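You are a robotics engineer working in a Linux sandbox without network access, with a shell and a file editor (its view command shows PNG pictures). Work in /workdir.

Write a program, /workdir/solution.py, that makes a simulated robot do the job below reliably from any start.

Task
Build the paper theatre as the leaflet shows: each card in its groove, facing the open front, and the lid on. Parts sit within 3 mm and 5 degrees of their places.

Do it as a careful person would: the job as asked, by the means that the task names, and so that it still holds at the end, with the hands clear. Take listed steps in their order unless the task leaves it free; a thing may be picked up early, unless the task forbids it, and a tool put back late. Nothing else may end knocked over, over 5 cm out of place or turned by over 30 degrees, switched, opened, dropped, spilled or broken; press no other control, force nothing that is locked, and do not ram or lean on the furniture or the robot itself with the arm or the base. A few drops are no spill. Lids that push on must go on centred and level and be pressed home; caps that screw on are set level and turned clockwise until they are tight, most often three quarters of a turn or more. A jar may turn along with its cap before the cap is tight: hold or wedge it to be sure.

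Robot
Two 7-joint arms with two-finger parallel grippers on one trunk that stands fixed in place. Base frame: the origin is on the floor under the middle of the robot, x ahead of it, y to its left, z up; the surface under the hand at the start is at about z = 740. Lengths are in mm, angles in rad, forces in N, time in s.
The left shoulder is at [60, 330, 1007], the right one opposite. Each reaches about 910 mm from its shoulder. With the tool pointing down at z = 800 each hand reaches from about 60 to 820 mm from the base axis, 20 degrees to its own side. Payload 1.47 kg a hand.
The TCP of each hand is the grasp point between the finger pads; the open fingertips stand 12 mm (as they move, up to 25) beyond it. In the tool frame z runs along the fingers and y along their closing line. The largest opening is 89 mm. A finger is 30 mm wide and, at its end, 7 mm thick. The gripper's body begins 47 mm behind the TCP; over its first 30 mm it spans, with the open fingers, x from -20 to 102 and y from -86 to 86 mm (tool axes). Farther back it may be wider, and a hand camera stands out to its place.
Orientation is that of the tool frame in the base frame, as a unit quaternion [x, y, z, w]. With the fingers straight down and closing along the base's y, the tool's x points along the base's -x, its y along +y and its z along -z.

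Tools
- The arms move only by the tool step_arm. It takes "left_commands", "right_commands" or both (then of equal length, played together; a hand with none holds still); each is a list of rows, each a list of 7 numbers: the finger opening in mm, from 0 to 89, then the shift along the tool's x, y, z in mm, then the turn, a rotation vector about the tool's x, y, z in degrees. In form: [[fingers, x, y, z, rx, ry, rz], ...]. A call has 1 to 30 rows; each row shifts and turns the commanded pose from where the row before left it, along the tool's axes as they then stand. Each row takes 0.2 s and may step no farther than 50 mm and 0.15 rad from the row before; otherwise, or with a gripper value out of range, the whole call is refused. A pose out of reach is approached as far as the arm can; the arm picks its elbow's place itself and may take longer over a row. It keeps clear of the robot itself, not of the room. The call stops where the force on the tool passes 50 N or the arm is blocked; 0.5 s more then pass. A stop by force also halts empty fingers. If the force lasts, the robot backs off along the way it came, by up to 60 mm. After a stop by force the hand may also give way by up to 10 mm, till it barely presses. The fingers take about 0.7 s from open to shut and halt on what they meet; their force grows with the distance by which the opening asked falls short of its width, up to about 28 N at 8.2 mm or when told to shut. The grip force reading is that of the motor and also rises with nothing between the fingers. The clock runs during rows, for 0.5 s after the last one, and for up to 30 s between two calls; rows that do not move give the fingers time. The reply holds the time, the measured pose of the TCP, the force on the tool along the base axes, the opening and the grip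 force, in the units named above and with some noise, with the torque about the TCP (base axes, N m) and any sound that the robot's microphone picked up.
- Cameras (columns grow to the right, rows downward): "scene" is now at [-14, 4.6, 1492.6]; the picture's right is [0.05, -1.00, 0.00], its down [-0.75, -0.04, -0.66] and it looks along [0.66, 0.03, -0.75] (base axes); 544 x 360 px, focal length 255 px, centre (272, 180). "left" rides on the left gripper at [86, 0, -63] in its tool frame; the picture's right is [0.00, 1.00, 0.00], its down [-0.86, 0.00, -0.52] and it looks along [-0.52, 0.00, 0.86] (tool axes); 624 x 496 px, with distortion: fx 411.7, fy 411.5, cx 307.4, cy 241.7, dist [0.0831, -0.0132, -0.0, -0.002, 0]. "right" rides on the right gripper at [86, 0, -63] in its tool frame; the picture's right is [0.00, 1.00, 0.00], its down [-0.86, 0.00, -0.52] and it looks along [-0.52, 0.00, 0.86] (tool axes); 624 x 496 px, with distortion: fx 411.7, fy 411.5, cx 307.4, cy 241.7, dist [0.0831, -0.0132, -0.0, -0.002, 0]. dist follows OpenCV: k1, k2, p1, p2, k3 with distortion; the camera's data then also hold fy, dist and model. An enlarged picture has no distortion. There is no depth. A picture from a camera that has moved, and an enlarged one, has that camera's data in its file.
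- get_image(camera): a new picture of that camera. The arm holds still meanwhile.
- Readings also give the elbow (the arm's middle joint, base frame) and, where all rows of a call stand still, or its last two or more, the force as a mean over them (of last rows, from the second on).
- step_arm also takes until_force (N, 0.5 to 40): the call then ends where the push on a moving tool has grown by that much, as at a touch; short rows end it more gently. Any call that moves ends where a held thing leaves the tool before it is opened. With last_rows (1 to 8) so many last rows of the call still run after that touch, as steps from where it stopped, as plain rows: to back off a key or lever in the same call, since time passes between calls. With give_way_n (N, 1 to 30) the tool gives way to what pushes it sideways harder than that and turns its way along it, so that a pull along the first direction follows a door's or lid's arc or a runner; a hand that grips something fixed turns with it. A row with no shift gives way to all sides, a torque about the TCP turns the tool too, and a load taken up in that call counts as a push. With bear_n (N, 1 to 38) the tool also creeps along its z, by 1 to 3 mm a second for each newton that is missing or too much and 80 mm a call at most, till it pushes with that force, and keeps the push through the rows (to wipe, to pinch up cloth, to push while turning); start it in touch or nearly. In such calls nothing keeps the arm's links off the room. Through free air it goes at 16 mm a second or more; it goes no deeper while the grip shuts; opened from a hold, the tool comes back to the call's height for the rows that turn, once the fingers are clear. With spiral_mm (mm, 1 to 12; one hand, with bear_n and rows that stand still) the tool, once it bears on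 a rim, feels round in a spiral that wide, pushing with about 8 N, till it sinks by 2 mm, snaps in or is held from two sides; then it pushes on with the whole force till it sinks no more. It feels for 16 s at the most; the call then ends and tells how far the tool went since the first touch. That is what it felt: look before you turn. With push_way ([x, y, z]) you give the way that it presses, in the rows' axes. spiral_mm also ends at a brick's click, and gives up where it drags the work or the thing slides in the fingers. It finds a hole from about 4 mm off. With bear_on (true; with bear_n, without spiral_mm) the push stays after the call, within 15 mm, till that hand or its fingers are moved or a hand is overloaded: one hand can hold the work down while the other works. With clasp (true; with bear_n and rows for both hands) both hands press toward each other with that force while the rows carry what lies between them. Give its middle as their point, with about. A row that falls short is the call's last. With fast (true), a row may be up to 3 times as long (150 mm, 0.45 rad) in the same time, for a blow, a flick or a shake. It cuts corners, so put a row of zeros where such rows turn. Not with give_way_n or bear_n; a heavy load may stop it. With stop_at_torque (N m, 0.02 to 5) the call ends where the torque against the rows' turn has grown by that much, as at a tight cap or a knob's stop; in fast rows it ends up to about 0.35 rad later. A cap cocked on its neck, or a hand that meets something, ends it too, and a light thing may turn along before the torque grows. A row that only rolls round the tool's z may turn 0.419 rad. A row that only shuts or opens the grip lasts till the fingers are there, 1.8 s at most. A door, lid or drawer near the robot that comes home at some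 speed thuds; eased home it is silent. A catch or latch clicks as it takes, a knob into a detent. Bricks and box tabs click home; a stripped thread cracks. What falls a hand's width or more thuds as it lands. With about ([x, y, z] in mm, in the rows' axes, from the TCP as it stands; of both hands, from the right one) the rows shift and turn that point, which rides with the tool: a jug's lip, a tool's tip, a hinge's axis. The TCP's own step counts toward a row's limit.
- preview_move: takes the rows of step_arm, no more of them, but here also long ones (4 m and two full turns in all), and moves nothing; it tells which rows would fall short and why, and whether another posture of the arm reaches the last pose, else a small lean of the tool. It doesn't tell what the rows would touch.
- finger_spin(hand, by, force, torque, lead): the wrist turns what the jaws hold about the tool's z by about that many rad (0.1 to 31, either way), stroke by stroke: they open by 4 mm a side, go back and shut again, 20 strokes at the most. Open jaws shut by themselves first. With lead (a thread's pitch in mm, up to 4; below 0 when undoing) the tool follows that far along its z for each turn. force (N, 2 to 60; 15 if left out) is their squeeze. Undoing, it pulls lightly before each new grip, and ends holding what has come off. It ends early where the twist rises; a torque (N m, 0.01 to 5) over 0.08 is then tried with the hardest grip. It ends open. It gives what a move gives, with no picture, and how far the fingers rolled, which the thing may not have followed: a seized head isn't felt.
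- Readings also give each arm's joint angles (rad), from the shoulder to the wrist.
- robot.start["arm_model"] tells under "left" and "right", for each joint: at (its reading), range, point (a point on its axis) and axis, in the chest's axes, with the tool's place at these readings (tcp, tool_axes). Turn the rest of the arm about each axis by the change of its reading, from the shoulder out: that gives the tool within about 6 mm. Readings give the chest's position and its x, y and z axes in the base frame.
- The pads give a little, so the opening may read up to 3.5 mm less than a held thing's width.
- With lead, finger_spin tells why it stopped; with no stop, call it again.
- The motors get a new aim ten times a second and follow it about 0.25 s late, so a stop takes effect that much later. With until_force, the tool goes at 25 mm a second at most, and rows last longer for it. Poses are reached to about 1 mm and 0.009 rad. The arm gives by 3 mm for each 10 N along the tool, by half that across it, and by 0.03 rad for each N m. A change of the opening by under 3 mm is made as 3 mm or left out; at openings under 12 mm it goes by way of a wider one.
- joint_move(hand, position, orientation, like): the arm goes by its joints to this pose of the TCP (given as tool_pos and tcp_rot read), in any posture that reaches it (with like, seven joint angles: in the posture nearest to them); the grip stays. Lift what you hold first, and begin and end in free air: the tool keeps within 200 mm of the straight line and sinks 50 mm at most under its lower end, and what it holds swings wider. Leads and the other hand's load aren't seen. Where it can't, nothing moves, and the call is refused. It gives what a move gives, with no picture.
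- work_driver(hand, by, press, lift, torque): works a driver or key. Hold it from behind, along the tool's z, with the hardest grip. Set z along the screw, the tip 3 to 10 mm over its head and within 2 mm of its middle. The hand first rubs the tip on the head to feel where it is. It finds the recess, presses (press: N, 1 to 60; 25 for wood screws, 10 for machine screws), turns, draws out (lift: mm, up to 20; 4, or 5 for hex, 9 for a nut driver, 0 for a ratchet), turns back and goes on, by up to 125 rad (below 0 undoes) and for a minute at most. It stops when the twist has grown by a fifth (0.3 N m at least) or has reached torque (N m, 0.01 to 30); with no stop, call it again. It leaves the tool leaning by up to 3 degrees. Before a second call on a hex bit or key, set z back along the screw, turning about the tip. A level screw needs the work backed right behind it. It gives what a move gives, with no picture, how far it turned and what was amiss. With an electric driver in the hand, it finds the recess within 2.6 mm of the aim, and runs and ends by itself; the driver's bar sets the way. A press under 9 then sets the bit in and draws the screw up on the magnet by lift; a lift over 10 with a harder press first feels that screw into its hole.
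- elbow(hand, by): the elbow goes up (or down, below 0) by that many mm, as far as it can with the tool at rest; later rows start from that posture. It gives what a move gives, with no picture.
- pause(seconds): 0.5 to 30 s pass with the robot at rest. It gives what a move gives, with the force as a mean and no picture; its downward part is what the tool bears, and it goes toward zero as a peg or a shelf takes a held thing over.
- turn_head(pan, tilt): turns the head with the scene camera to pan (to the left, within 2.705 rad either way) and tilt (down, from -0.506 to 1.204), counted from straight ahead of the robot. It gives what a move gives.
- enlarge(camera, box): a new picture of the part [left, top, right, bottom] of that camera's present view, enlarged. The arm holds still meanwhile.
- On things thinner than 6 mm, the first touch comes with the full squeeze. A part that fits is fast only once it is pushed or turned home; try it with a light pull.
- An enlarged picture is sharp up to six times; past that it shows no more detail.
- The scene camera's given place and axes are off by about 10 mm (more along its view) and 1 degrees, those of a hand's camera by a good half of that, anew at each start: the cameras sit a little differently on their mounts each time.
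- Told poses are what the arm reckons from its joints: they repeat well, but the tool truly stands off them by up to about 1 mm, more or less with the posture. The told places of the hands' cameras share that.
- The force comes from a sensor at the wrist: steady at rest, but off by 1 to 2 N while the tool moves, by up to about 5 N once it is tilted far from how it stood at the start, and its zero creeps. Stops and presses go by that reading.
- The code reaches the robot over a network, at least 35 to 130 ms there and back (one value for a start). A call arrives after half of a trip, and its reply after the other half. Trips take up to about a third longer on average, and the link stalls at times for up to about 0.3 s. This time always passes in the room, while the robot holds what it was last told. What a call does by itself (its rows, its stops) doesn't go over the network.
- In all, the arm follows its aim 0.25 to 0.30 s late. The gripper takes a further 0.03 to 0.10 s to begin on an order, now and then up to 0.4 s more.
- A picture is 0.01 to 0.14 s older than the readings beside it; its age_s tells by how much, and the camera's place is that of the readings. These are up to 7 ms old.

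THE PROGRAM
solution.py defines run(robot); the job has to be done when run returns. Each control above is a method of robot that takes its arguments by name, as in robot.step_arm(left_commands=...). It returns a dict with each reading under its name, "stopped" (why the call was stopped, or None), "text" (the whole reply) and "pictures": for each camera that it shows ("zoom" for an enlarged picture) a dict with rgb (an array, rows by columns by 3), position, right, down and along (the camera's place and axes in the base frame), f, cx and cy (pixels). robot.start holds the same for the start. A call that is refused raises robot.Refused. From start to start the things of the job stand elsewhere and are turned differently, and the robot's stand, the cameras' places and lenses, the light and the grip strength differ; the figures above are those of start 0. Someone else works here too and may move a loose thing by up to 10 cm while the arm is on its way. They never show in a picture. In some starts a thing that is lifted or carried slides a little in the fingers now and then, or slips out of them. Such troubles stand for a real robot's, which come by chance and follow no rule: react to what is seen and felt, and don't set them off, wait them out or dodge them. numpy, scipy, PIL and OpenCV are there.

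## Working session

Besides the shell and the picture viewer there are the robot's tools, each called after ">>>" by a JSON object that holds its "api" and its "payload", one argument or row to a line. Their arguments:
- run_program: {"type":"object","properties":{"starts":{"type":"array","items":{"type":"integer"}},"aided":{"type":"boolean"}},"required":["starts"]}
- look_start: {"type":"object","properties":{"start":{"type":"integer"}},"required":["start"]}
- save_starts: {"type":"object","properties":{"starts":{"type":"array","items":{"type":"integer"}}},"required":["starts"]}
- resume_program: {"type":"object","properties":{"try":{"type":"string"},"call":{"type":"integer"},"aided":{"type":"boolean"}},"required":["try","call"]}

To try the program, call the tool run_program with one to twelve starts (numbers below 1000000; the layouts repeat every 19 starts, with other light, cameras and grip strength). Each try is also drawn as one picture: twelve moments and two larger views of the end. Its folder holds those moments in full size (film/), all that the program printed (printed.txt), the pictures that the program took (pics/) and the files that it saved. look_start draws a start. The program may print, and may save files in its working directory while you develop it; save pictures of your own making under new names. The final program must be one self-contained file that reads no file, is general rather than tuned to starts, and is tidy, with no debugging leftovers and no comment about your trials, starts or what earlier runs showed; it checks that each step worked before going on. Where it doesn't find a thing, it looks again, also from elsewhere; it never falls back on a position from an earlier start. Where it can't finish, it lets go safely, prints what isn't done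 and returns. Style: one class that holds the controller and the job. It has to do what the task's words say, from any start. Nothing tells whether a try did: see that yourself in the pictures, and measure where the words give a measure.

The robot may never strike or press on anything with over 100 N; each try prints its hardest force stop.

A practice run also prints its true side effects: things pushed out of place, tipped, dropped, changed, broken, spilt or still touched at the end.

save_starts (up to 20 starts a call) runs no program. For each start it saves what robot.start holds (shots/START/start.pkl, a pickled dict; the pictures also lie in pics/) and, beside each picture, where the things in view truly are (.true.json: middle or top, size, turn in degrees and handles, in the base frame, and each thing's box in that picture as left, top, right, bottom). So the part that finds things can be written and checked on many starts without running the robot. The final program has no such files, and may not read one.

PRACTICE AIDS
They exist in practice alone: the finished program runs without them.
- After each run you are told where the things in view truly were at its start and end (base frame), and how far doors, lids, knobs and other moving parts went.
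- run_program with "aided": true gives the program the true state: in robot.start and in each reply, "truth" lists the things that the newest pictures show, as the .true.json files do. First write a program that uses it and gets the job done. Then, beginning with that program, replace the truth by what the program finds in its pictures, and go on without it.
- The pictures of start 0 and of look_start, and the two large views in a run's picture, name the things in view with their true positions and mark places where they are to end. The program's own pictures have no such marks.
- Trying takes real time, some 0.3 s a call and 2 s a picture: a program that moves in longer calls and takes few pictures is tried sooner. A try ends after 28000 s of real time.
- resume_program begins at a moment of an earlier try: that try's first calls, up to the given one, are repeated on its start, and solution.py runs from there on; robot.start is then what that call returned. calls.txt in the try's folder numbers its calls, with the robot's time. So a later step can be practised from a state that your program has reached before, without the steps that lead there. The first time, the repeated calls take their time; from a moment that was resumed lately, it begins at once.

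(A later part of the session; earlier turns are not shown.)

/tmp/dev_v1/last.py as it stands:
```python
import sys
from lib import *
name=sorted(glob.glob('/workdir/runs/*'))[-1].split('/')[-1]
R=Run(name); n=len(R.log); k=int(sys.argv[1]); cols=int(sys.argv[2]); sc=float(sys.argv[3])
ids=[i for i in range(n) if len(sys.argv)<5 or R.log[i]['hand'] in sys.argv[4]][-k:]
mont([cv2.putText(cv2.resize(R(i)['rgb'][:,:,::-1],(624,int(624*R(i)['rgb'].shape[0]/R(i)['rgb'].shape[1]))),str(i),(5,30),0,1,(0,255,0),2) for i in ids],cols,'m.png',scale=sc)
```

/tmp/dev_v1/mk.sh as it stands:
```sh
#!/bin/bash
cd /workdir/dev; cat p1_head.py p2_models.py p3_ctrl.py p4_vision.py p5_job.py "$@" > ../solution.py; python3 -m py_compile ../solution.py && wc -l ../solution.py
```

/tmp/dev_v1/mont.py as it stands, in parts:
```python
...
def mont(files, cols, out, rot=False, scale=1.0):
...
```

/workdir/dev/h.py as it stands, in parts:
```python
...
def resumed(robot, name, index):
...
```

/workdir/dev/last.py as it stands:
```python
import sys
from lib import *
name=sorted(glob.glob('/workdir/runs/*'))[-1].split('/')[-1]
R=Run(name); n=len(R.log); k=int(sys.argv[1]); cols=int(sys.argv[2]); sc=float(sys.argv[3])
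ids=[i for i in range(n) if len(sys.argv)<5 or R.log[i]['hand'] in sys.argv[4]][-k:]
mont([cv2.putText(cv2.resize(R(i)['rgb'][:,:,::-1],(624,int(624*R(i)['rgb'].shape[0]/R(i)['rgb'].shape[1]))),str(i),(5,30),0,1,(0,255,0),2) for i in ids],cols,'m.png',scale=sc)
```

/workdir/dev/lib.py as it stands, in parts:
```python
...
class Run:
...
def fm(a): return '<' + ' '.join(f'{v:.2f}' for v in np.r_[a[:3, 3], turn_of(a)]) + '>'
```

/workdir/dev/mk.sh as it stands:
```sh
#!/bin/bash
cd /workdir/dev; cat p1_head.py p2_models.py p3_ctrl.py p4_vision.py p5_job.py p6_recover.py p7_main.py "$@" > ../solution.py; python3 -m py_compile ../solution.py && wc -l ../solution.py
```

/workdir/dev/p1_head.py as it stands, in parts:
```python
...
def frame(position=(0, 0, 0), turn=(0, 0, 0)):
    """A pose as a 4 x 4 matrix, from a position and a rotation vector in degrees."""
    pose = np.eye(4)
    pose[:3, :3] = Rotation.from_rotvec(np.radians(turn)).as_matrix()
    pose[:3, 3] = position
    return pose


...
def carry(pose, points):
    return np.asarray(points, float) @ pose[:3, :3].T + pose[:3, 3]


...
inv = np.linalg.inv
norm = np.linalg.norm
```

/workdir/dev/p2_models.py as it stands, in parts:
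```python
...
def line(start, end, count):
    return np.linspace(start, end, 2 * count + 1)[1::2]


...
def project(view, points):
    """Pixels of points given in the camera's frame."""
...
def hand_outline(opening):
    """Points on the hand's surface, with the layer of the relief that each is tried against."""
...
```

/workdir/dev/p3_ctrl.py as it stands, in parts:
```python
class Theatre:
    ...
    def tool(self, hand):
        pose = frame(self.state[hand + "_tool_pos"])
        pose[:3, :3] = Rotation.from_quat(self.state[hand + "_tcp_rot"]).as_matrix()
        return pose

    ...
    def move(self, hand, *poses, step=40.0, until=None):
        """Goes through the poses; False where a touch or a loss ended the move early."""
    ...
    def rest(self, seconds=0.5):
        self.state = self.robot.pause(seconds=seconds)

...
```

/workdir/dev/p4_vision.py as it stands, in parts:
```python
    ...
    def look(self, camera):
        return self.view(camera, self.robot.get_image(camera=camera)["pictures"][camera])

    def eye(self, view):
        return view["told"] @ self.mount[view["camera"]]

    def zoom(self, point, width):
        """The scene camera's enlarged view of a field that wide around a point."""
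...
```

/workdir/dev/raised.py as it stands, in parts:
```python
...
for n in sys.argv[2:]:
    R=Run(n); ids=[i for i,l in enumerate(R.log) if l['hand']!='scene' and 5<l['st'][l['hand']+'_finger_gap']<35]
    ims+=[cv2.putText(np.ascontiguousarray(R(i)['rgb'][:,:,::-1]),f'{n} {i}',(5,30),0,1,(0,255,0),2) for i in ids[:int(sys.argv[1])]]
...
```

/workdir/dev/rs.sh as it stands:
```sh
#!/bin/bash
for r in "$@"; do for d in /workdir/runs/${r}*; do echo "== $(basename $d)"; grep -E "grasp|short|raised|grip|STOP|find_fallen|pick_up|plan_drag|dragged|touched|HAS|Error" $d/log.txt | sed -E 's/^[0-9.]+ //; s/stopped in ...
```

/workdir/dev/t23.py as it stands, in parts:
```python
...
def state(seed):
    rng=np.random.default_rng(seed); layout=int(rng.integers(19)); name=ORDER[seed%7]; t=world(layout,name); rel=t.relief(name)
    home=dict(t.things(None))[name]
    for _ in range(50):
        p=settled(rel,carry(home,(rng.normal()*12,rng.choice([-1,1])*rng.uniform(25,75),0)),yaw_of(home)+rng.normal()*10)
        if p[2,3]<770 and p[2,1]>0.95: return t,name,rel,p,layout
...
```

```bash
cd /workdir/dev; ./rs.sh 046 047
```

```text
== 046_start140
#12 find_fallen cottage -> <538.3 -224.1 757.6 76.9 59.7 73.6>
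#13 grasp right o18 d3 b90.0 <-12.0 22.0 -53.4 48.0 -0.0 0.0>
   STOP #17 step_arm: row 15 [0.1, 0.1, 0.2] [1.2, -0.5, -1.1]
#18 short -0.1
#22 raised [[cottage card [542.0 -227.0 758.0] 91]]
#23 grip right 0.0 -> 0.0
#24 grip right 18.0 -> 17.9
#25 pick_up -> False
#32 find_fallen cottage -> <543.8 -225.4 757.4 76.4 60.1 74.1>
#32 grasp None
#40 plan_drag -> [right <572.8 -282.9 774.7 177.6 29.3 -0.0> <561.5 -286.7 774.7 177.6 29.3 -0.0>]
   STOP #44 step_arm: row 7 [-0.1, -0.1, -0.2] [-0.1, -0.3, 0.9]
#45 touched True 0.0
#46 dragged [0.2 -0.2 2.5]
#53 find_fallen cottage -> <543.2 -225.4 757.6 76.6 60.1 74.2>
#53 grasp None
#53 plan_drag -> [right <572.3 -282.8 774.6 177.6 29.2 -0.0> <560.9 -286.7 774.6 177.6 29.2 -0.0>]
   STOP #57 step_arm: row 7 [0.1, -0.1, -0.1] [0.3, -0.6, 0.3]
#58 touched True 0.1
#59 dragged [0.4 -0.6 1.3]
#66 find_fallen cottage -> <540.8 -225.6 757.4 75.9 -68.6 -77.9>
#66 grasp None
#66 plan_drag -> [right <501.3 -200.9 785.4 131.0 123.3 -0.0> <500.5 -212.9 785.4 131.0 123.3 -0.0>]
   STOP #70 step_arm: row 8 [0.1, -0.1, -0.2] [-0.4, -0.1, 0.2]
#71 touched True -1.3
#72 dragged [-0.8 0.8 3.3]
#80 find_fallen cottage -> <541.3 -236.9 755.9 74.8 -69.1 -76.8>
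#80 grasp None
#80 plan_drag -> [right <502.9 -190.1 786.6 130.8 123.5 -0.0> <502.2 -202.1 786.6 130.8 123.5 -0.0>]
   STOP #84 step_arm: row 8 [0.2, -0.1, -0.1] [-0.1, 0.0, 0.3]
#85 touched True -2.5
#86 dragged [-0.2 1.7 3.5]
#94 find_fallen cottage -> <541.5 -247.3 754.9 74.4 -69.1 -75.7>
#94 grasp None
#94 plan_drag -> [right <571.6 -304.5 774.3 -179.9 4.2 0.0> <559.6 -303.9 774.3 -179.9 4.2 0.0>]
   STOP #98 step_arm: row 7 [0.0, 0.0, -0.3] [-0.6, 0.2, 0.9]
#99 touched True -0.8
#100 dragged [0.0 -0.1 3.7]
#107 find_fallen cottage -> <538.7 -246.7 755.1 74.6 62.5 73.2>
#107 grasp None
#107 plan_drag -> [right <568.8 -303.8 774.3 -179.9 4.1 0.0> <556.8 -303.2 774.3 -179.9 4.1 0.0>]
   STOP #111 step_arm: row 8 [0.3, -0.2, -0.2] [-0.1, -0.2, 0.9]
#112 touched True -1.0
#113 dragged [-0.1 -0.3 2.5]
#120 find_fallen cottage -> <534.1 -245.8 755.0 74.4 62.6 73.2>
#120 grasp None
#120 plan_drag -> [right <564.4 -302.9 774.4 -164.7 72.5 0.0> <556.3 -294.0 774.4 -164.7 72.5 0.0>]
   STOP #124 step_arm: row 7 [0.5, 0.1, 0.3] [-0.5, -0.2, 0.8]
#125 touched True 0.1
#126 dragged [0.7 -1.9 3.8]
#133 find_fallen cottage -> <533.5 -244.3 755.2 74.5 -68.8 -75.8>
#133 grasp None
#133 plan_drag -> [right <503.3 -187.2 787.0 39.1 175.7 -0.0> <514.1 -192.3 787.0 39.1 175.7 -0.0>]
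   STOP #137 step_arm: row 8 [0.3, 0.7, 0.2] [0.0, -0.4, 0.1]
#138 touched True -2.9
#139 dragged [-1.7 1.1 4.5]
#147 find_fallen cottage -> <542.8 -248.6 754.6 74.0 62.7 73.4>
#147 grasp None
#147 plan_drag -> [right <573.3 -305.6 774.3 -179.9 3.6 0.0> <561.3 -305.1 774.3 -179.9 3.6 0.0>]
   STOP #151 step_arm: row 7 [0.3, 0.4, 0.3] [0.5, -0.5, 0.4]
#152 touched True -0.8
#153 dragged [-0.1 -0.3 3.4]
#160 find_fallen cottage -> <541.4 -248.1 754.8 74.1 62.6 73.4>
#160 grasp None
#160 plan_drag -> [right <527.2 -191.9 786.7 167.6 65.4 -0.0> <518.4 -200.0 786.7 167.6 65.4 -0.0>]
   STOP #164 step_arm: row 8 [0.6, 0.0, 0.4] [-0.5, -0.4, 0.7]
#165 touched True -2.6
#166 dragged [1.5 0.4 4.0]
#173 find_fallen cottage -> <535.7 -254.7 754.4 74.9 -68.2 -74.0>
#173 grasp None
#173 plan_drag -> [right <567.5 -311.0 774.5 -179.9 1.5 0.0> <555.5 -310.8 774.5 -179.9 1.5 0.0>]
   STOP #177 step_arm: row 8 [0.3, 0.6, -0.3] [-0.4, -0.3, 1.0]
#178 touched True -1.2
#179 dragged [0.8 -0.2 3.3]
#186 find_fallen cottage -> <533.5 -254.0 754.5 74.7 -67.8 -74.0>
#186 grasp None
#186 plan_drag -> [right <501.5 -197.9 785.5 36.3 176.2 -0.0> <512.5 -202.6 785.5 36.3 176.2 -0.0>]
   STOP #190 step_arm: row 7 [0.5, 0.0, -0.3] [-0.3, 0.1, 0.4]
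#191 touched True -1.4
#192 dragged [-2.1 0.5 5.2]
#200 find_fallen cottage -> <542.4 -257.7 753.5 75.0 -67.6 -73.1>
#200 grasp None
#200 plan_drag -> [right <583.5 -213.4 785.2 127.3 127.1 -0.0> <583.5 -225.4 785.2 127.3 127.1 -0.0>]
   STOP #204 step_arm: row 7 [0.6, -0.1, -0.1] [-0.2, -0.2, 0.0]
#205 touched True -1.2
#206 dragged [0.3 1.1 2.9]
#214 find_fallen cottage -> <541.5 -268.5 753.1 72.7 64.7 73.7>
#214 grasp None
#214 plan_drag -> [right <574.9 -213.2 785.2 176.7 34.0 -0.0> <563.8 -217.7 785.2 176.7 34.0 -0.0>]
   STOP #218 step_arm: row 7 [0.6, 0.2, 0.3] [-0.8, 0.0, 0.3]
#219 touched True -0.8
#220 dragged [0.5 0.6 3.6]
#227 find_fallen cottage -> <532.1 -272.6 753.3 73.8 -67.2 -74.5>
#228 grasp right o18 d3 b90.0 <-24.0 22.0 53.4 -0.0 164.4 -73.2>
#232 short -0.8
#236 raised [[cottage card [535.0 -274.0 753.0] 90]]
#237 grip right 0.0 -> 0.0
#238 grip right 18.0 -> 17.9
#239 pick_up -> False
#246 find_fallen cottage -> <535.6 -272.0 753.1 73.2 -68.4 -75.5>
#246 grasp None
#246 plan_drag -> [right <500.5 -326.2 772.1 -65.2 167.7 0.0> <509.3 -318.1 772.1 -65.2 167.7 0.0>]
   STOP #251 step_arm: row 6 [0.6, -0.4, 0.2] [-0.5, 0.0, 0.6]
#252 touched True 1.1
#253 dragged [-1.6 -2.5 5.4]
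#260 find_fallen cottage -> <539.5 -268.5 752.9 75.0 63.5 72.2>
#260 grasp None
#260 plan_drag -> [right <569.6 -325.6 772.1 -164.5 72.8 0.0> <561.5 -316.8 772.1 -164.5 72.8 0.0>]
   STOP #264 step_arm: row 5 [0.4, -0.4, 0.2] [0.0, -0.4, 0.6]
#265 touched True 1.6
#266 dragged [1.2 -1.9 4.1]
#273 find_fallen cottage -> <535.4 -262.9 753.1 74.0 63.2 72.2>
#273 grasp None
#273 plan_drag -> [right <505.3 -205.7 784.0 39.3 175.6 -0.0> <516.2 -210.8 784.0 39.3 175.6 -0.0>]
   STOP #277 step_arm: row 7 [0.6, -0.4, -0.1] [-0.1, -0.1, 0.8]
#278 touched True 0.2
#279 dragged [-1.7 0.3 4.4]
#287 find_fallen cottage -> <546.2 -267.8 753.6 73.5 -68.0 -75.7>
#287 grasp None
#287 plan_drag -> [right <503.5 -310.6 773.6 129.8 124.6 -0.0> <503.0 -322.6 773.6 129.8 124.6 -0.0>]
   STOP #291 step_arm: row 6 [0.6, -0.3, -0.2] [0.1, -0.5, 0.2]
#292 touched True 1.7
#293 dragged [0.1 0.0 1.2]
#301 find_fallen cottage -> <546.3 -268.0 753.6 73.4 -67.9 -75.8>
#301 grasp None
#301 plan_drag -> [right <576.9 -324.8 772.6 -175.8 38.6 0.0> <566.0 -319.8 772.6 -175.8 38.6 0.0>]
   STOP #305 step_arm: row 7 [0.6, -0.6, -0.1] [-0.1, -0.2, 0.8]
#306 touched True 0.7
#307 dragged [1.3 -1.3 3.6]
#314 find_fallen cottage -> <540.5 -264.3 753.5 73.4 -68.2 -75.6>
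#314 grasp None
#314 plan_drag -> [right <570.9 -321.3 772.8 -179.9 3.7 0.0> <558.9 -320.8 772.8 -179.9 3.7 0.0>]
   STOP #318 step_arm: row 6 [0.6, -0.1, 0.0] [0.1, -0.8, 0.9]
#319 touched True 0.3
#320 dragged [0.6 -0.2 3.4]
#327 find_fallen cottage -> <539.1 -264.2 753.1 73.4 -68.1 -75.7>
#327 grasp None
#327 plan_drag -> [right <496.3 -306.9 773.2 129.8 124.6 -0.0> <495.8 -318.9 773.2 129.8 124.6 -0.0>]
   STOP #331 step_arm: row 4 [0.6, -0.3, 0.1] [-0.5, -0.1, 0.2]
#332 touched True 2.2
#333 dragged [-0.7 -0.1 1.2]
#341 find_fallen cottage -> <539.3 -264.3 753.5 73.4 63.4 72.4>
#341 grasp None
#341 plan_drag -> [right <497.4 -284.8 775.7 103.0 147.6 -0.0> <501.6 -296.0 775.7 103.0 147.6 -0.0>]
   STOP #345 step_arm: row 6 [0.7, -0.7, 0.5] [-0.2, -0.6, 0.8]
#346 touched True 1.6
#347 dragged [0.3 -0.1 1.3]
#355 find_fallen cottage -> <539.7 -264.4 753.2 73.6 63.3 72.2>
#355 grasp None
#355 plan_drag -> [right <570.0 -321.7 773.9 -179.9 4.0 0.0> <558.0 -321.1 773.9 -179.9 4.0 0.0>]
   STOP #359 step_arm: row 8 [0.7, -0.3, 0.3] [-0.5, -0.3, 1.2]
#360 touched True -0.9
#361 dragged [0.9 -0.6 2.6]
#368 find_fallen cottage -> <535.5 -263.7 753.6 73.3 -68.1 -75.9>
#368 grasp None
#368 plan_drag -> [right <565.9 -320.7 772.7 -179.9 3.9 0.0> <553.9 -320.2 772.7 -179.9 3.9 0.0>]
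   STOP #372 step_arm: row 6 [0.8, -0.4, 0.5] [-0.1, -0.4, 1.1]
#373 touched True 0.5
#374 dragged [1.0 -0.2 2.4]
#381 find_fallen cottage -> <533.0 -263.2 753.2 73.3 -68.3 -75.9>
#381 grasp None
#381 plan_drag -> [right <535.6 -207.6 785.3 72.7 164.6 -0.0> <543.7 -216.5 785.3 72.7 164.6 -0.0>]
   STOP #385 step_arm: row 8 [0.6, -0.4, 0.3] [-0.2, -0.3, 1.1]
#386 touched True -1.0
#387 dragged [-1.7 0.8 4.0]
#395 find_fallen cottage -> <541.1 -272.4 753.3 74.7 63.7 72.2>
#395 grasp None
#395 plan_drag -> [right <499.1 -292.8 776.0 72.6 164.7 -0.0> <507.2 -301.7 776.0 72.6 164.7 -0.0>]
   STOP #399 step_arm: row 7 [0.7, -0.1, 0.5] [-0.7, -0.4, 1.0]
#400 touched True -0.4
#401 dragged [-0.5 -0.4 -0.1]
#409 find_fallen cottage -> <547.5 -278.9 746.3 73.2 63.7 63.1>
#409 grasp None
#409 plan_drag -> [right <510.0 -251.0 772.2 156.2 89.3 -0.0> <482.6 -297.6 772.2 156.2 89.3 -0.0>]
   STOP #413 step_arm: row 7 [0.4, -0.4, 0.8] [0.0, -0.3, 0.1]
#414 touched True -0.1
#415 dragged [-0.2 1.5 5.4]
#422 find_fallen cottage -> <526.6 -317.8 746.5 71.8 64.8 64.5>
#423 grasp left o18 d3 b90.0 <-36.0 20.2 -57.1 38.0 -0.0 0.0>
   STOP #431 step_arm: row 14 [0.8, -0.8, 0.7] [-0.6, -0.6, 0.0]
   STOP #433 step_arm: row 3 [0.0, -0.7, 0.7] [-0.5, -0.5, -0.1]
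#434 short 2.7
#435 pick_up -> False
    hand = t.recover_card(name); t.note('HAS', t.read_faces(hand, name))
    raise LookupError(f"the {name} card could not be taken up")
LookupError: the cottage card could not be taken up
== 047_start141
#14 find_fallen mountain -> <514.4 282.6 753.2 77.0 -74.3 -63.1>
#15 grasp left o18 d10 b120.0 <66.5 15.9 -45.0 105.3 36.2 -105.3>
   STOP #19 step_arm: row 3 [0.0, 0.1, -0.2] [-0.4, 0.2, 0.1]
   STOP #21 step_arm: row 4 [0.6, 1.2, -0.2] [-0.4, 0.3, 0.2]
#22 short 17.3
#23 pick_up -> False
#29 find_fallen mountain -> <514.4 282.6 753.0 77.0 -74.2 -63.1>
#29 grasp None
#41 plan_drag -> [left <484.2 225.4 773.4 175.8 38.4 -0.0> <473.3 220.3 773.4 175.8 38.4 -0.0>]
   STOP #45 step_arm: row 5 [0.0, 0.2, 0.8] [-0.4, 0.1, 0.3]
#46 touched True 2.6
#47 dragged [-0.3 -0.1 0.8]
#54 find_fallen mountain -> <514.9 282.4 752.9 61.4 64.3 75.1>
#54 grasp None
#54 plan_drag -> [left <472.5 325.4 772.0 -130.0 124.5 0.0> <473.0 313.4 772.0 -130.0 124.5 0.0>]
   STOP #59 step_arm: row 5 [0.2, -0.1, 0.3] [-0.5, 0.2, 0.4]
#60 touched True 1.4
#61 dragged [-0.1 2.1 3.7]
#68 find_fallen mountain -> <515.6 279.3 753.3 76.8 -74.0 -63.1>
#69 grasp left o18 d3 b120.0 <-68.4 22.0 -27.0 98.8 -44.0 98.8>
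#73 short -1.1
#77 raised [[mountain card [516.0 276.0 753.0] 98]]
#78 grip left 0.0 -> 0.0
#79 grip left 18.0 -> 18.0
#80 pick_up -> False
#87 find_fallen mountain -> <515.9 274.7 753.1 76.3 -74.8 -64.2>
#87 grasp None
#87 plan_drag -> [left <482.5 330.1 773.7 -150.5 98.6 0.0> <471.5 325.3 773.7 -150.5 98.6 0.0>]
   STOP #91 step_arm: row 5 [0.0, 0.1, 0.3] [-0.3, 0.2, 0.2]
#92 touched True 0.7
#93 dragged [0.8 0.7 2.1]
#100 find_fallen mountain -> <515.7 274.6 753.4 62.1 63.5 73.9>
#100 grasp None
#100 plan_drag -> [left <482.3 329.9 773.7 -101.3 148.7 0.0> <493.5 325.6 773.7 -101.3 148.7 0.0>]
   STOP #105 step_arm: row 6 [-0.1, 0.0, 0.8] [-0.2, 0.1, 0.2]
#106 touched True 0.9
#107 dragged [-3.6 1.6 5.7]
#114 find_fallen mountain -> <524.0 271.8 753.7 77.2 -75.3 -63.6>
#115 grasp left o18 d10 b120.0 <68.5 14.5 -48.4 90.0 33.2 -133.5>
#119 short -0.6
#121 raised [[mountain card [524.0 273.0 754.0] 99] [arch card [720.0 292.0 791.0] 4]]
#122 grip left 0.0 -> 5.6
#124 pick_up -> True
#128 HAS <-22.6 -0.6 85.4 102.8 -0.1 -147.6>
```

```bash
cd /workdir/dev; cat raised.py; python3 - <<'E'
from lib import *
ims=[]
for run in ('046','047'):
    R=Run(run)
    ids=[i for i in range(len(R.log)) if R.log[i]['hand']!='scene' and 10<R.log[i]['st'][R.log[i]['hand']+'_finger_gap']<30]
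    print(run,ids)
    for i in ids[:4] if run=='046' else ids[:4]:
        ims.append(cv2.putText(R(i)['rgb'][:,:,::-1].copy(),f'{run} {i}',(5,30),0,1,(0,255,0),2))
mont(ims,4,'m.png',scale=0.62)
E
```

```text
from lib import *
import sys
ims=[]
for n in sys.argv[2:]:
    R=Run(n); ids=[i for i,l in enumerate(R.log) if l['hand']!='scene' and 5<l['st'][l['hand']+'_finger_gap']<35]
    ims+=[cv2.putText(np.ascontiguousarray(R(i)['rgb'][:,:,::-1]),f'{n} {i}',(5,30),0,1,(0,255,0),2) for i in ids[:int(sys.argv[1])]]
mont(ims,4,'m.png',scale=0.55)
046 [8, 9, 71, 72, 128]
047 [8, 22, 23, 35, 36]
```

View /workdir/dev/m.png

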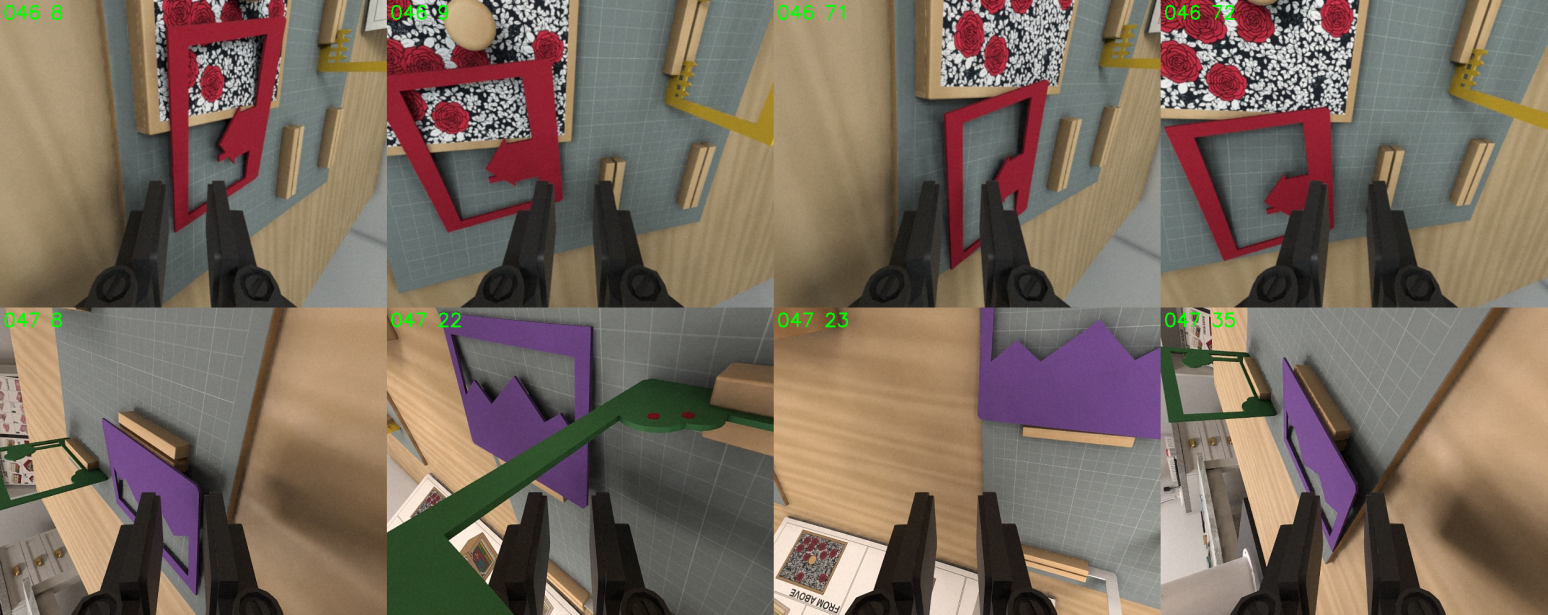

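```bash
cd /workdir/dev; grep -l " arc " ../runs/*/log.txt; for f in $(grep -l " arc " ../runs/*/log.txt); do echo == $f; grep -vE "locate" $f | cut -c1-150 | tail -12; done | head -70; grep -E "grasp|short|raised|grip" ../runs/04[012]*/log.txt | cut -c1-170; cat x7.py x8.py | head -60
```

```text
../runs/020_start101/log.txt
../runs/021_start101/log.txt
== ../runs/020_start101/log.txt
   STOP #7 step_arm: stopped in row 10 (left hand): the force on the tool changed by as much as  F [0.2, 0.3, -0.3] [-0.3, -0.1, -0.6] T [-0.04, 0.03,
385.7 #9 down [0.42 -7.76 1.76] [-0.30 0.70 2.00]
386.9 #10  push [0.21 -3.06 1.86] [-2.40 -0.10 4.40]
392.0 #11 arc [-0.39 30.67 58.39] [-0.20 0.50 -0.50]
394.9 #14 up [-0.19 60.17 67.29] [-0.30 0.40 -0.40]
397.0 #17 grip left 0.00 -> 0.00
397.0 #17 shut [-0.40 0.50 -0.40]
398.8 #20 {centre:[378.00 281.00 741.00] yaw:-90.00 tilt:90 foot_top_z:[740.00 742.00]}
real 21
== ../runs/021_start101/log.txt
   STOP #7 step_arm: stopped in row 9 (left hand): the force on the tool changed by as much as w F [0.2, 0.1, -0.2] [-0.2, -0.2, -0.5] T [-0.03, -0.01
385.8 #9 down [0.60 -8.10 0.47] [-0.60 0.40 2.00]
389.5 #10  push [0.35 34.76 0.58] [-2.50 -0.40 3.40]
394.5 #11 arc [0.10 68.02 57.60] [-0.30 0.40 -0.70]
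397.4 #14 up [0.40 98.92 65.70] [-0.40 0.50 -0.70]
399.5 #17 grip left 0.00 -> 0.00
399.5 #17 shut [-0.50 0.40 -0.50]
401.4 #20 {centre:[412.00 281.00 741.00] yaw:-89.00 tilt:90 foot_top_z:[740.00 742.00]}
real 21
../runs/040_start144/log.txt:401.2 #14 grasp right o18 d3 b45 <0.00 21.57 54.55 -0.00 166.30 -68.88>
../runs/040_start144/log.txt:419.5 #19 short 0.27
../runs/040_start144/log.txt:424.1 #21 raised [[mountain card [511.00 226.00 764.00] 68]]
../runs/040_start144/log.txt:425.9 #22 grip right 0.00 -> 1.50
../runs/040_start144/log.txt:429.9 #25 grip right 18.00 -> 18.00
../runs/040_start144/log.txt:448.4 #34 grasp left o18 d3 b55 <48.00 22.90 -50.66 55.00 -0.00 0.00>
../runs/040_start144/log.txt:464.8 #40 short 0.26
../runs/040_start144/log.txt:470.6 #42 raised [[mountain card [509.00 229.00 747.00] 90]]
../runs/040_start144/log.txt:472.2 #43 grip left 0.00 -> 0.00
../runs/040_start144/log.txt:473.8 #44 grip left 18.00 -> 18.00
../runs/040_start144/log.txt:488.0 #52 grasp left o18 d5 b63 <60.00 21.68 -46.51 63.00 -0.00 0.00>
../runs/040_start144/log.txt:504.2 #58 short 0.74
../runs/040_start144/log.txt:511.5 #61 raised [[mountain card [507.00 229.00 747.00] 90]]
../runs/040_start144/log.txt:513.2 #62 grip left 0.00 -> 0.00
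../runs/040_start144/log.txt:514.9 #63 grip left 18.00 -> 18.00
../runs/040_start144/log.txt:528.8 #70 grasp None
../runs/041_start144/log.txt:400.5 #13 grasp right o18 d3 b90.0 <0.00 21.22 55.29 -0.00 167.48 -65.97>
../runs/041_start144/log.txt:419.3 #19 short 0.96
../runs/041_start144/log.txt:428.6 #23 raised [[mountain card [534.00 228.00 789.00] 17]]
../runs/041_start144/log.txt:430.2 #24 grip right 0.00 -> 1.50
../runs/042_start141/log.txt:193.0 #15 grasp left o18 d10 b120.0 <-66.59 15.93 45.00 105.38 -36.28 105.38>
../runs/042_start141/log.txt:203.7 #20 short 19.33
../runs/042_start141/log.txt:220.4 #27 grasp None

def _run(robot):
    t = resumed(robot, '014_start101', 22)
    for hh in SIDE: t.unfold(hh)
    h = 'left'
    c = upright((282, 451, 740), 90)
    c = push(t, h, c, 0, 170); t.note(c, true(t, 'mountain'))
    c = push(t, h, c, 3, 150, 150, op=80); t.note(c, true(t, 'mountain'))
    c = push(t, h, c, 1, 150, -150, op=80); t.note(c, true(t, 'mountain'))
    c = push(t, h, c, 3, 100, -110, op=80); t.note(c, true(t, 'mountain'))
    c = push(t, h, c, 1, 100, 110, op=80); t.note(c, true(t, 'mountain'))
    t.park(h)
    for x in (170, 300):
      for y in (580, 650):
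        for down in (0, 20):
          for swing in (0, 30):
            for roll in (90, -90):
                pose = turned(frame((x - 35, y, 745), (0, 90 + down, 0)) @ frame(turn=(0, 0, roll)), (0, 0, swing))
                rows = t.rows(h, [shifted(pose, UP * 200), pose], 400)
                r = robot.preview_move(left_commands=[[float(v) for v in row] for row in rows[:30]])
                t.note(x, y, down, swing, roll, len(rows), r['text'][:230].replace('\n', ' '))
    t.note(list(r))

def _run(robot):
    t = Theatre(robot); rng = np.random.default_rng(int(abs(robot.start['left_tool_pos'][0]) * 10))
    for hand in SIDE: t.unfold(hand)
    t.state = robot.turn_head(pan=0.1, tilt=0.85); t.overview = t.look('scene')
    t.survey(); t.set_out_case(); t.survey()
    def record(hand, name, when, at):
        t.rest(1.0); t.opening[hand] = OPEN; t.track(hand, t.tool(hand))
        a = t.hover(hand, (*at[:2], TABLE + 290), 180); th = true(t, name)
        c = th['centre'] if th else at
        b = [t.hover(hand, (c[0], c[1], TABLE + 250), y) for y in (110, 250)]
        th = true(t, name) or th
        t.park(hand); z = t.zoom((at[0], at[1], TABLE + 40), 640)
        t.note('DROP', name, when, at, th or true(t, name), a, *b, z, t.place['case'])
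    for name in ORDER + ['lid']:
        try:
            hand, held = t.take_lid() if name == 'lid' else t.take_card(name)
            if name != 'lid' and rng.random() < 0.3:
                t.insert_card(hand, name, held); t.park(hand); continue
            if name == 'lid': goal = frame((2, 2, 148), (-3, 3, 0))
            else: goal = frame((1.5 + rng.normal() * 0.8, GROOVES[ORDER.index(name)] + rng.normal(), 178), (0, 4, 0))
            pose = t.place['case'] @ goal @ inv(held)
            way = [t.leaned(hand, shifted(e, UP * (TRAVEL - e[2, 3]))) for e in (t.tool(hand), pose) if e[2, 3] < TRAVEL - 5]
            rows = t.rows(hand, way + [pose], 40); n = len(rows); rows += t.still(hand, 4); rows = [list(r) for r in rows]
            k = int(rng.integers(0, n + 3))
            for r in rows[k:]: r[0] = 45.0 if name == 'lid' else 14.0
            t.opening[hand] = rows[-1][0]
            t.play(hand, rows[:k + 3])
            record(hand, name, f'{k}/{n}', t.tool(hand)[:3, 3])
        except RuntimeError as e:
            t.note('ERR', name, e)
            if 'slipped' in str(e): record(hand, name, 'real', t.tool(hand)[:3, 3])
            else:
                for hand in SIDE:
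                    t.opening[hand] = 40.0; t.track(hand, t.tool(hand)); t.park(hand)
```

```bash
cd /workdir/runs/042_start141; ls film; tail -32 calls.txt | cut -c1-110 | head -30; grep -E "STOP" log.txt | cut -c1-250
```

```text
00_0s.png
01_27s.png
02_44s.png
03_63s.png
04_77s.png
05_100s.png
06_117s.png
07_143s.png
08_159s.png
09_181s.png
10_204s.png
11_236s.png
92 179.4 s joint_move
93 180.6 s step_arm
94 180.6 s enlarge
95 181.6 s enlarge
96 181.7 s enlarge
97 181.9 s enlarge
98 184.5 s step_arm
99 184.6 s get_image
100 188.8 s step_arm
101 188.8 s get_image
102 193.0 s step_arm
103 193.0 s get_image
104 194.4 s preview_move
105 200.4 s step_arm
106 200.4 s get_image
107 201.7 s step_arm
108 202.7 s step_arm
109 203.7 s pause
110 205.5 s step_arm
111 211.9 s step_arm
112 211.9 s get_image
113 216.1 s step_arm
114 216.2 s get_image
115 220.4 s step_arm
116 220.4 s get_image
117 225.8 s step_arm
118 225.8 s get_image
119 229.2 s step_arm
120 232.6 s step_arm
121 232.6 s get_image
   STOP #19 step_arm: stopped in row 2 (left hand): the force on the tool changed by as much as w F [1.2, -1.2, 0.0] [-0.6, 0.2, 0.2] T [0.11, 0.09, 0.18] [-0.03, -0.08, -0.02] gap 17.6 20.0
```

View /workdir/runs/042_start141/film/10_204s.png

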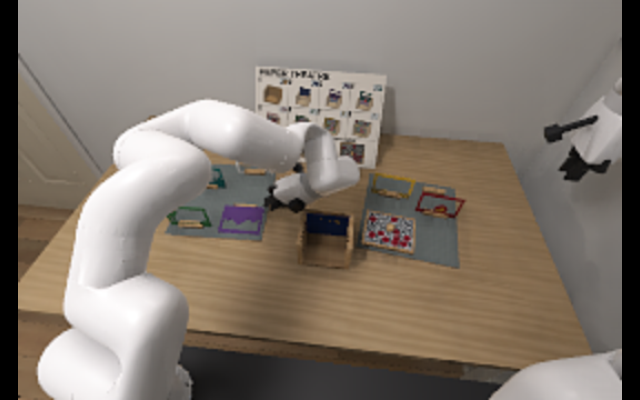

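```bash
cd /workdir/dev; grep -E "STOP #(19|21) " ../runs/047*/log.txt | cut -c1-250; python3 - <<'E'
from lib import *
R=Run('047'); v=R(8); t=R.t; print(fm(t.tool('left')), t.state['left_joint angles'], t.state['left_elbow']); print({k:fm(p) for k,p in t.place.items()})
E
```

```text
   STOP #19 step_arm: stopped in row 3 (left hand): the force on the tool changed by as much as w F [0.0, 0.1, -0.2] [-0.4, 0.2, 0.1] T [0.03, -0.03, 0.03] [-0.03, -0.05, -0.02] gap 17.6 20.0
   STOP #21 step_arm: stopped in row 4 (left hand): the force on the tool changed by as much as w F [0.6, 1.2, -0.2] [-0.4, 0.3, 0.2] T [-0.02, 0.03, 0.01] [-0.04, -0.06, -0.02] gap 17.6 20.0
<557.80 194.80 796.30 -128.71 -7.44 -8.44> [0.328, 0.75, 0.321, 1.644, -0.944, 1.496, 1.189] [279.1, 237.8, 1186.9]
{'case': '<450.02 28.69 740.44 -0.07 -0.15 -90.18>', 'lid': '<523.91 -150.88 758.00 -0.00 0.00 -97.34>', 'big set': '<599.28 356.85 739.67 -0.12 -0.19 -87.62>', 'small set': '<598.06 -223.74 740.01 0.00 0.00 -97.41>'}
```

```bash
cd /workdir/dev; sed -n 104,112p ../runs/047*/calls.txt; cat > x17.py <<'E'

def _run(robot):
    t = resumed(robot, '047_start141', 8); h = 'left'
    t.note(t.tool(h), t.state[h + '_wrist_force'])
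    start = t.tool(h)
    for k in range(9):
        t.move(h, start @ frame((0, 0, 3 * k + 3)), step=2.5); t.rest()
        t.note(k, (inv(start) @ t.tool(h))[:3, 3], t.state[h + '_wrist_force'], t.state[h + '_torque'])
    t.look('scene'); t.zoom((500, 150, 800), 400)
    for u in (3, 3, 4, 5):
        t.move(h, start); r = t.move(h, start @ frame((0, 0, 24)), step=2.5, until=u); t.note(u, r, (inv(start) @ t.tool(h))[:3, 3])
E
./mk.sh debug.py h.py x17.py
```

```text
104 194.4 s preview_move
105 200.4 s step_arm
106 200.4 s get_image
107 201.7 s step_arm
108 202.8 s step_arm
109 203.9 s pause
110 205.2 s step_arm
111 206.3 s pause
112 208.1 s step_arm
1743 ../solution.py
```

>>> {"api": "resume_program", "payload": {
  "try": "047_start141",
  "call": 106
}}

```text
start 141: the program ran to its end; ended at 239 s after 29 calls; force stops 0; side effects: none; picture: runs/048_start141/film.png
truly, at the start (base frame, mm): theatre case middle [589.0, 114.0, 791.0], turned -29.0 degrees; sky card middle [700.0, -297.0, 791.0], turned -97.0 degrees; mountain card middle [560.0, 286.0, 791.0], turned -88.0 degrees; pine card middle [634.0, 429.0, 791.0], turned -88.0 degrees; cottage card middle [605.0, -289.0, 791.0], turned -97.0 degrees; orchard card middle [480.0, 423.0, 791.0], turned -88.0 degrees; fence card middle [668.0, -156.0, 791.0], turned -97.0 degrees; arch card middle [718.0, 292.0, 791.0], turned -88.0 degrees; theatre lid middle [524.0, -148.0, 763.0], turned -97.0 degrees; paper theatre parts board middle [599.0, 358.0, 749.0], turned -88.0 degrees
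truly, at the end (base frame, mm): theatre case middle [450.0, 28.0, 791.0], turned -91.0 degrees; sky card middle [492.0, 27.0, 797.0], turned -91.0 degrees; mountain card middle [512.0, 285.0, 753.0], turned -87.0 degrees; pine card middle [634.0, 429.0, 791.0], turned -88.0 degrees; cottage card middle [605.0, -289.0, 791.0], turned -97.0 degrees; orchard card middle [480.0, 423.0, 791.0], turned -88.0 degrees; fence card middle [668.0, -156.0, 791.0], turned -97.0 degrees; arch card middle [718.0, 293.0, 791.0], turned -88.0 degrees; theatre lid middle [524.0, -148.0, 763.0], turned -97.0 degrees; paper theatre parts board middle [599.0, 358.0, 749.0], turned -88.0 degrees; paper theatre leaflet middle [888.0, 100.0, 873.0], turned -90.0 degrees; paper theatre parts board middle [596.0, -213.0, 749.0], turned -97.0 degrees
```

```bash
cd /workdir/dev; cut -c1-150 ../runs/048*/log.txt; python3 last.py 1 1 1.3
```

```text
200.4 #1 <558.00 194.60 796.20 -128.70 -7.58 -8.44> [1.80 1.50 5.30]
203.2 #3 0 [-0.43 0.01 1.96] [1.00 0.70 5.80] [-0.59 0.42 0.08]
205.7 #5 1 [-0.74 -0.06 5.65] [1.40 0.80 5.00] [-0.54 0.39 0.10]
208.1 #7 2 [-0.76 0.03 9.06] [0.90 0.70 5.00] [-0.55 0.38 0.08]
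210.5 #9 3 [-1.43 0.87 12.99] [0.60 -0.20 -1.10] [0.13 0.01 0.11]
212.9 #11 4 [-0.26 0.20 15.21] [0.70 -0.40 -0.90] [0.13 0.01 0.11]
215.3 #13 5 [-0.70 0.49 18.43] [0.70 -0.20 -0.90] [0.12 0.01 0.10]
217.7 #15 6 [-0.97 -0.01 20.74] [0.70 -0.40 -0.80] [0.11 0.01 0.12]
220.1 #17 7 [-0.69 0.01 24.46] [0.60 -0.40 -0.90] [0.13 0.00 0.11]
222.5 #19 8 [0.24 -0.52 26.94] [0.50 -0.30 -1.00] [0.13 -0.01 0.10]
226.8 #23 3 True [-0.01 0.28 24.13]
230.9 #25 3 True [-0.88 -0.10 24.39]
235.1 #27 4 True [0.07 -0.04 23.74]
239.2 #29 5 True [0.14 0.00 24.03]
real 24
```

View /workdir/dev/m.png

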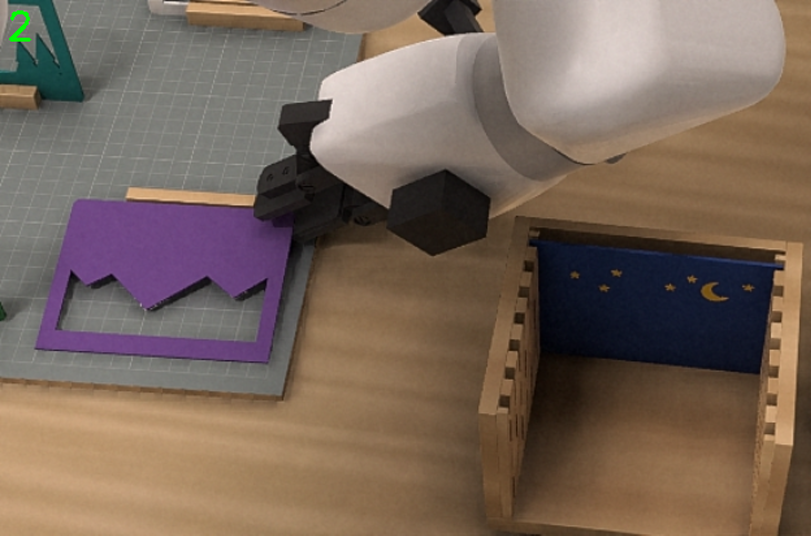

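```bash
cd /workdir/dev; cat > t25.py <<'E'
from lib import *
R=Run('048'); v=R(2); t=R.t
im=cv2.resize(np.ascontiguousarray(v['rgb'][:,:,::-1]),None,fx=2.2,fy=2.2,interpolation=cv2.INTER_CUBIC)
im=np.clip(255*(im/255.)**0.6,0,255).astype(np.uint8)
T=t.tool('left'); px=lambda p:tuple(np.round((project(v,carry(inv(t.eye(v))@T,p))+.5)*2.2).astype(int).tolist())
C=frame((86,0,-63)); C[:3,:3]=np.array([[0,1,0],[-.857,0,-.515],[-.515,0,.857]]).T
cs=carry(C,list(product((-21,21),(-21,21),(-23,4))))
for i in range(8):
    for k in (1,2,4):
        if i^k>i: cv2.line(im,px(cs[i]),px(cs[i^k]),(0,255,0),1)
for p in hand_outline(18)[0][hand_outline(18)[1]==1]: cv2.circle(im,px(p),2,(0,0,255),-1)
cv2.imwrite('m.png',im[:520,250:1150]); print(cs.round())
E
python3 t25.py
```

```text
[[116. -21. -72.]
 [102. -21. -49.]
 [ 80. -21. -94.]
 [ 66. -21. -70.]
 [116.  21. -72.]
 [102.  21. -49.]
 [ 80.  21. -94.]
 [ 66.  21. -70.]]
```

View /workdir/dev/m.png

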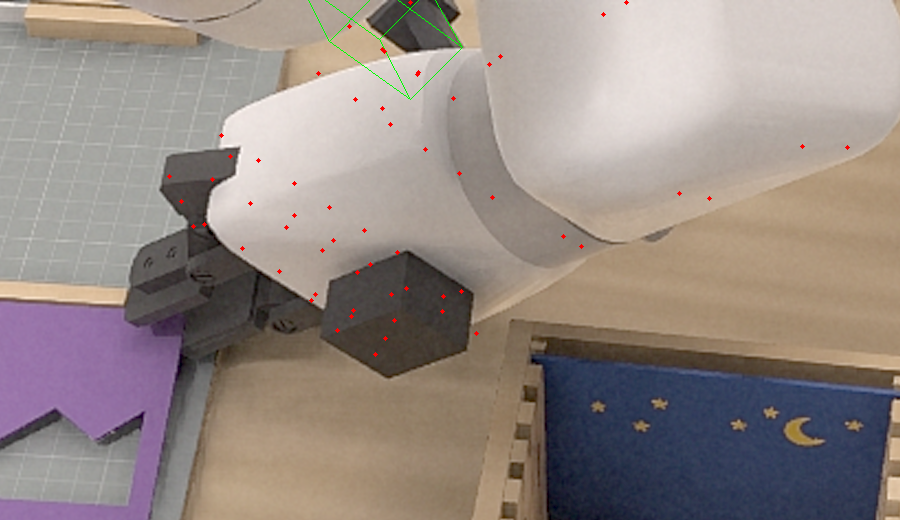

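```bash
cd /workdir/dev; cat > t26.py <<'E'
from lib import *
from scipy.optimize import least_squares
R=Run('048'); v=R(2); t=R.t
T=t.tool('left'); px=lambda p:(project(v,carry(inv(t.eye(v))@T,p))+.5)*2.2-(250,0)
obs=np.array([(405,252),(470,292),(468,350),(388,377),(322,338),(330,280)])
def f(q):
    c=px(carry(frame((q[0],0,q[1]),(0,q[5],0)),np.array(list(product((-1,1),repeat=3)))*q[2:5]))
    d=c[None]-obs[:,None]; return d[np.arange(6),norm(d,axis=2).argmin(1)].ravel()
for x0 in (-50,-70):
  for a in (0,30,-30):
    r=least_squares(f,[x0,-85,15,15,15,a]); print(r.x.round(1),round(r.cost))
print(fm(T))
E
python3 t26.py
python3 - <<'E'
import sys; sys.path.insert(0,'/workdir/dev')
from lib import *
ims=[]
for run,i in (('045',10),('045',11)):
    ims.append(np.clip(255*(Run(run)(i)['rgb'][:,:,::-1]/255.)**0.6,0,255).astype(np.uint8))
s=start(0)['pictures']['scene']['rgb'][:,:,::-1]; ims.append(cv2.resize(s,ims[0].shape[1::-1]))
mont(ims,3,'/workdir/dev/m.png',scale=0.8)
E
```

```text
[-47.7 -96.3  13.6  20.7  12.8  25.3] 1798
[-47.7 -96.3  13.6  20.7  12.8  25.3] 1798
[ -54.2 -102.1   10.7   18.1   15.5  -36.1] 2138
[ -45.3 -101.9  -10.7   15.7   17.1   -1. ] 10
[ -64.8 -104.9   21.1   18.    16.1   -7.3] 1908
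[ -45.3 -101.9   10.7   15.7   17.1   -1. ] 10
<559.80 215.90 779.80 -128.35 -7.28 -8.42>
```

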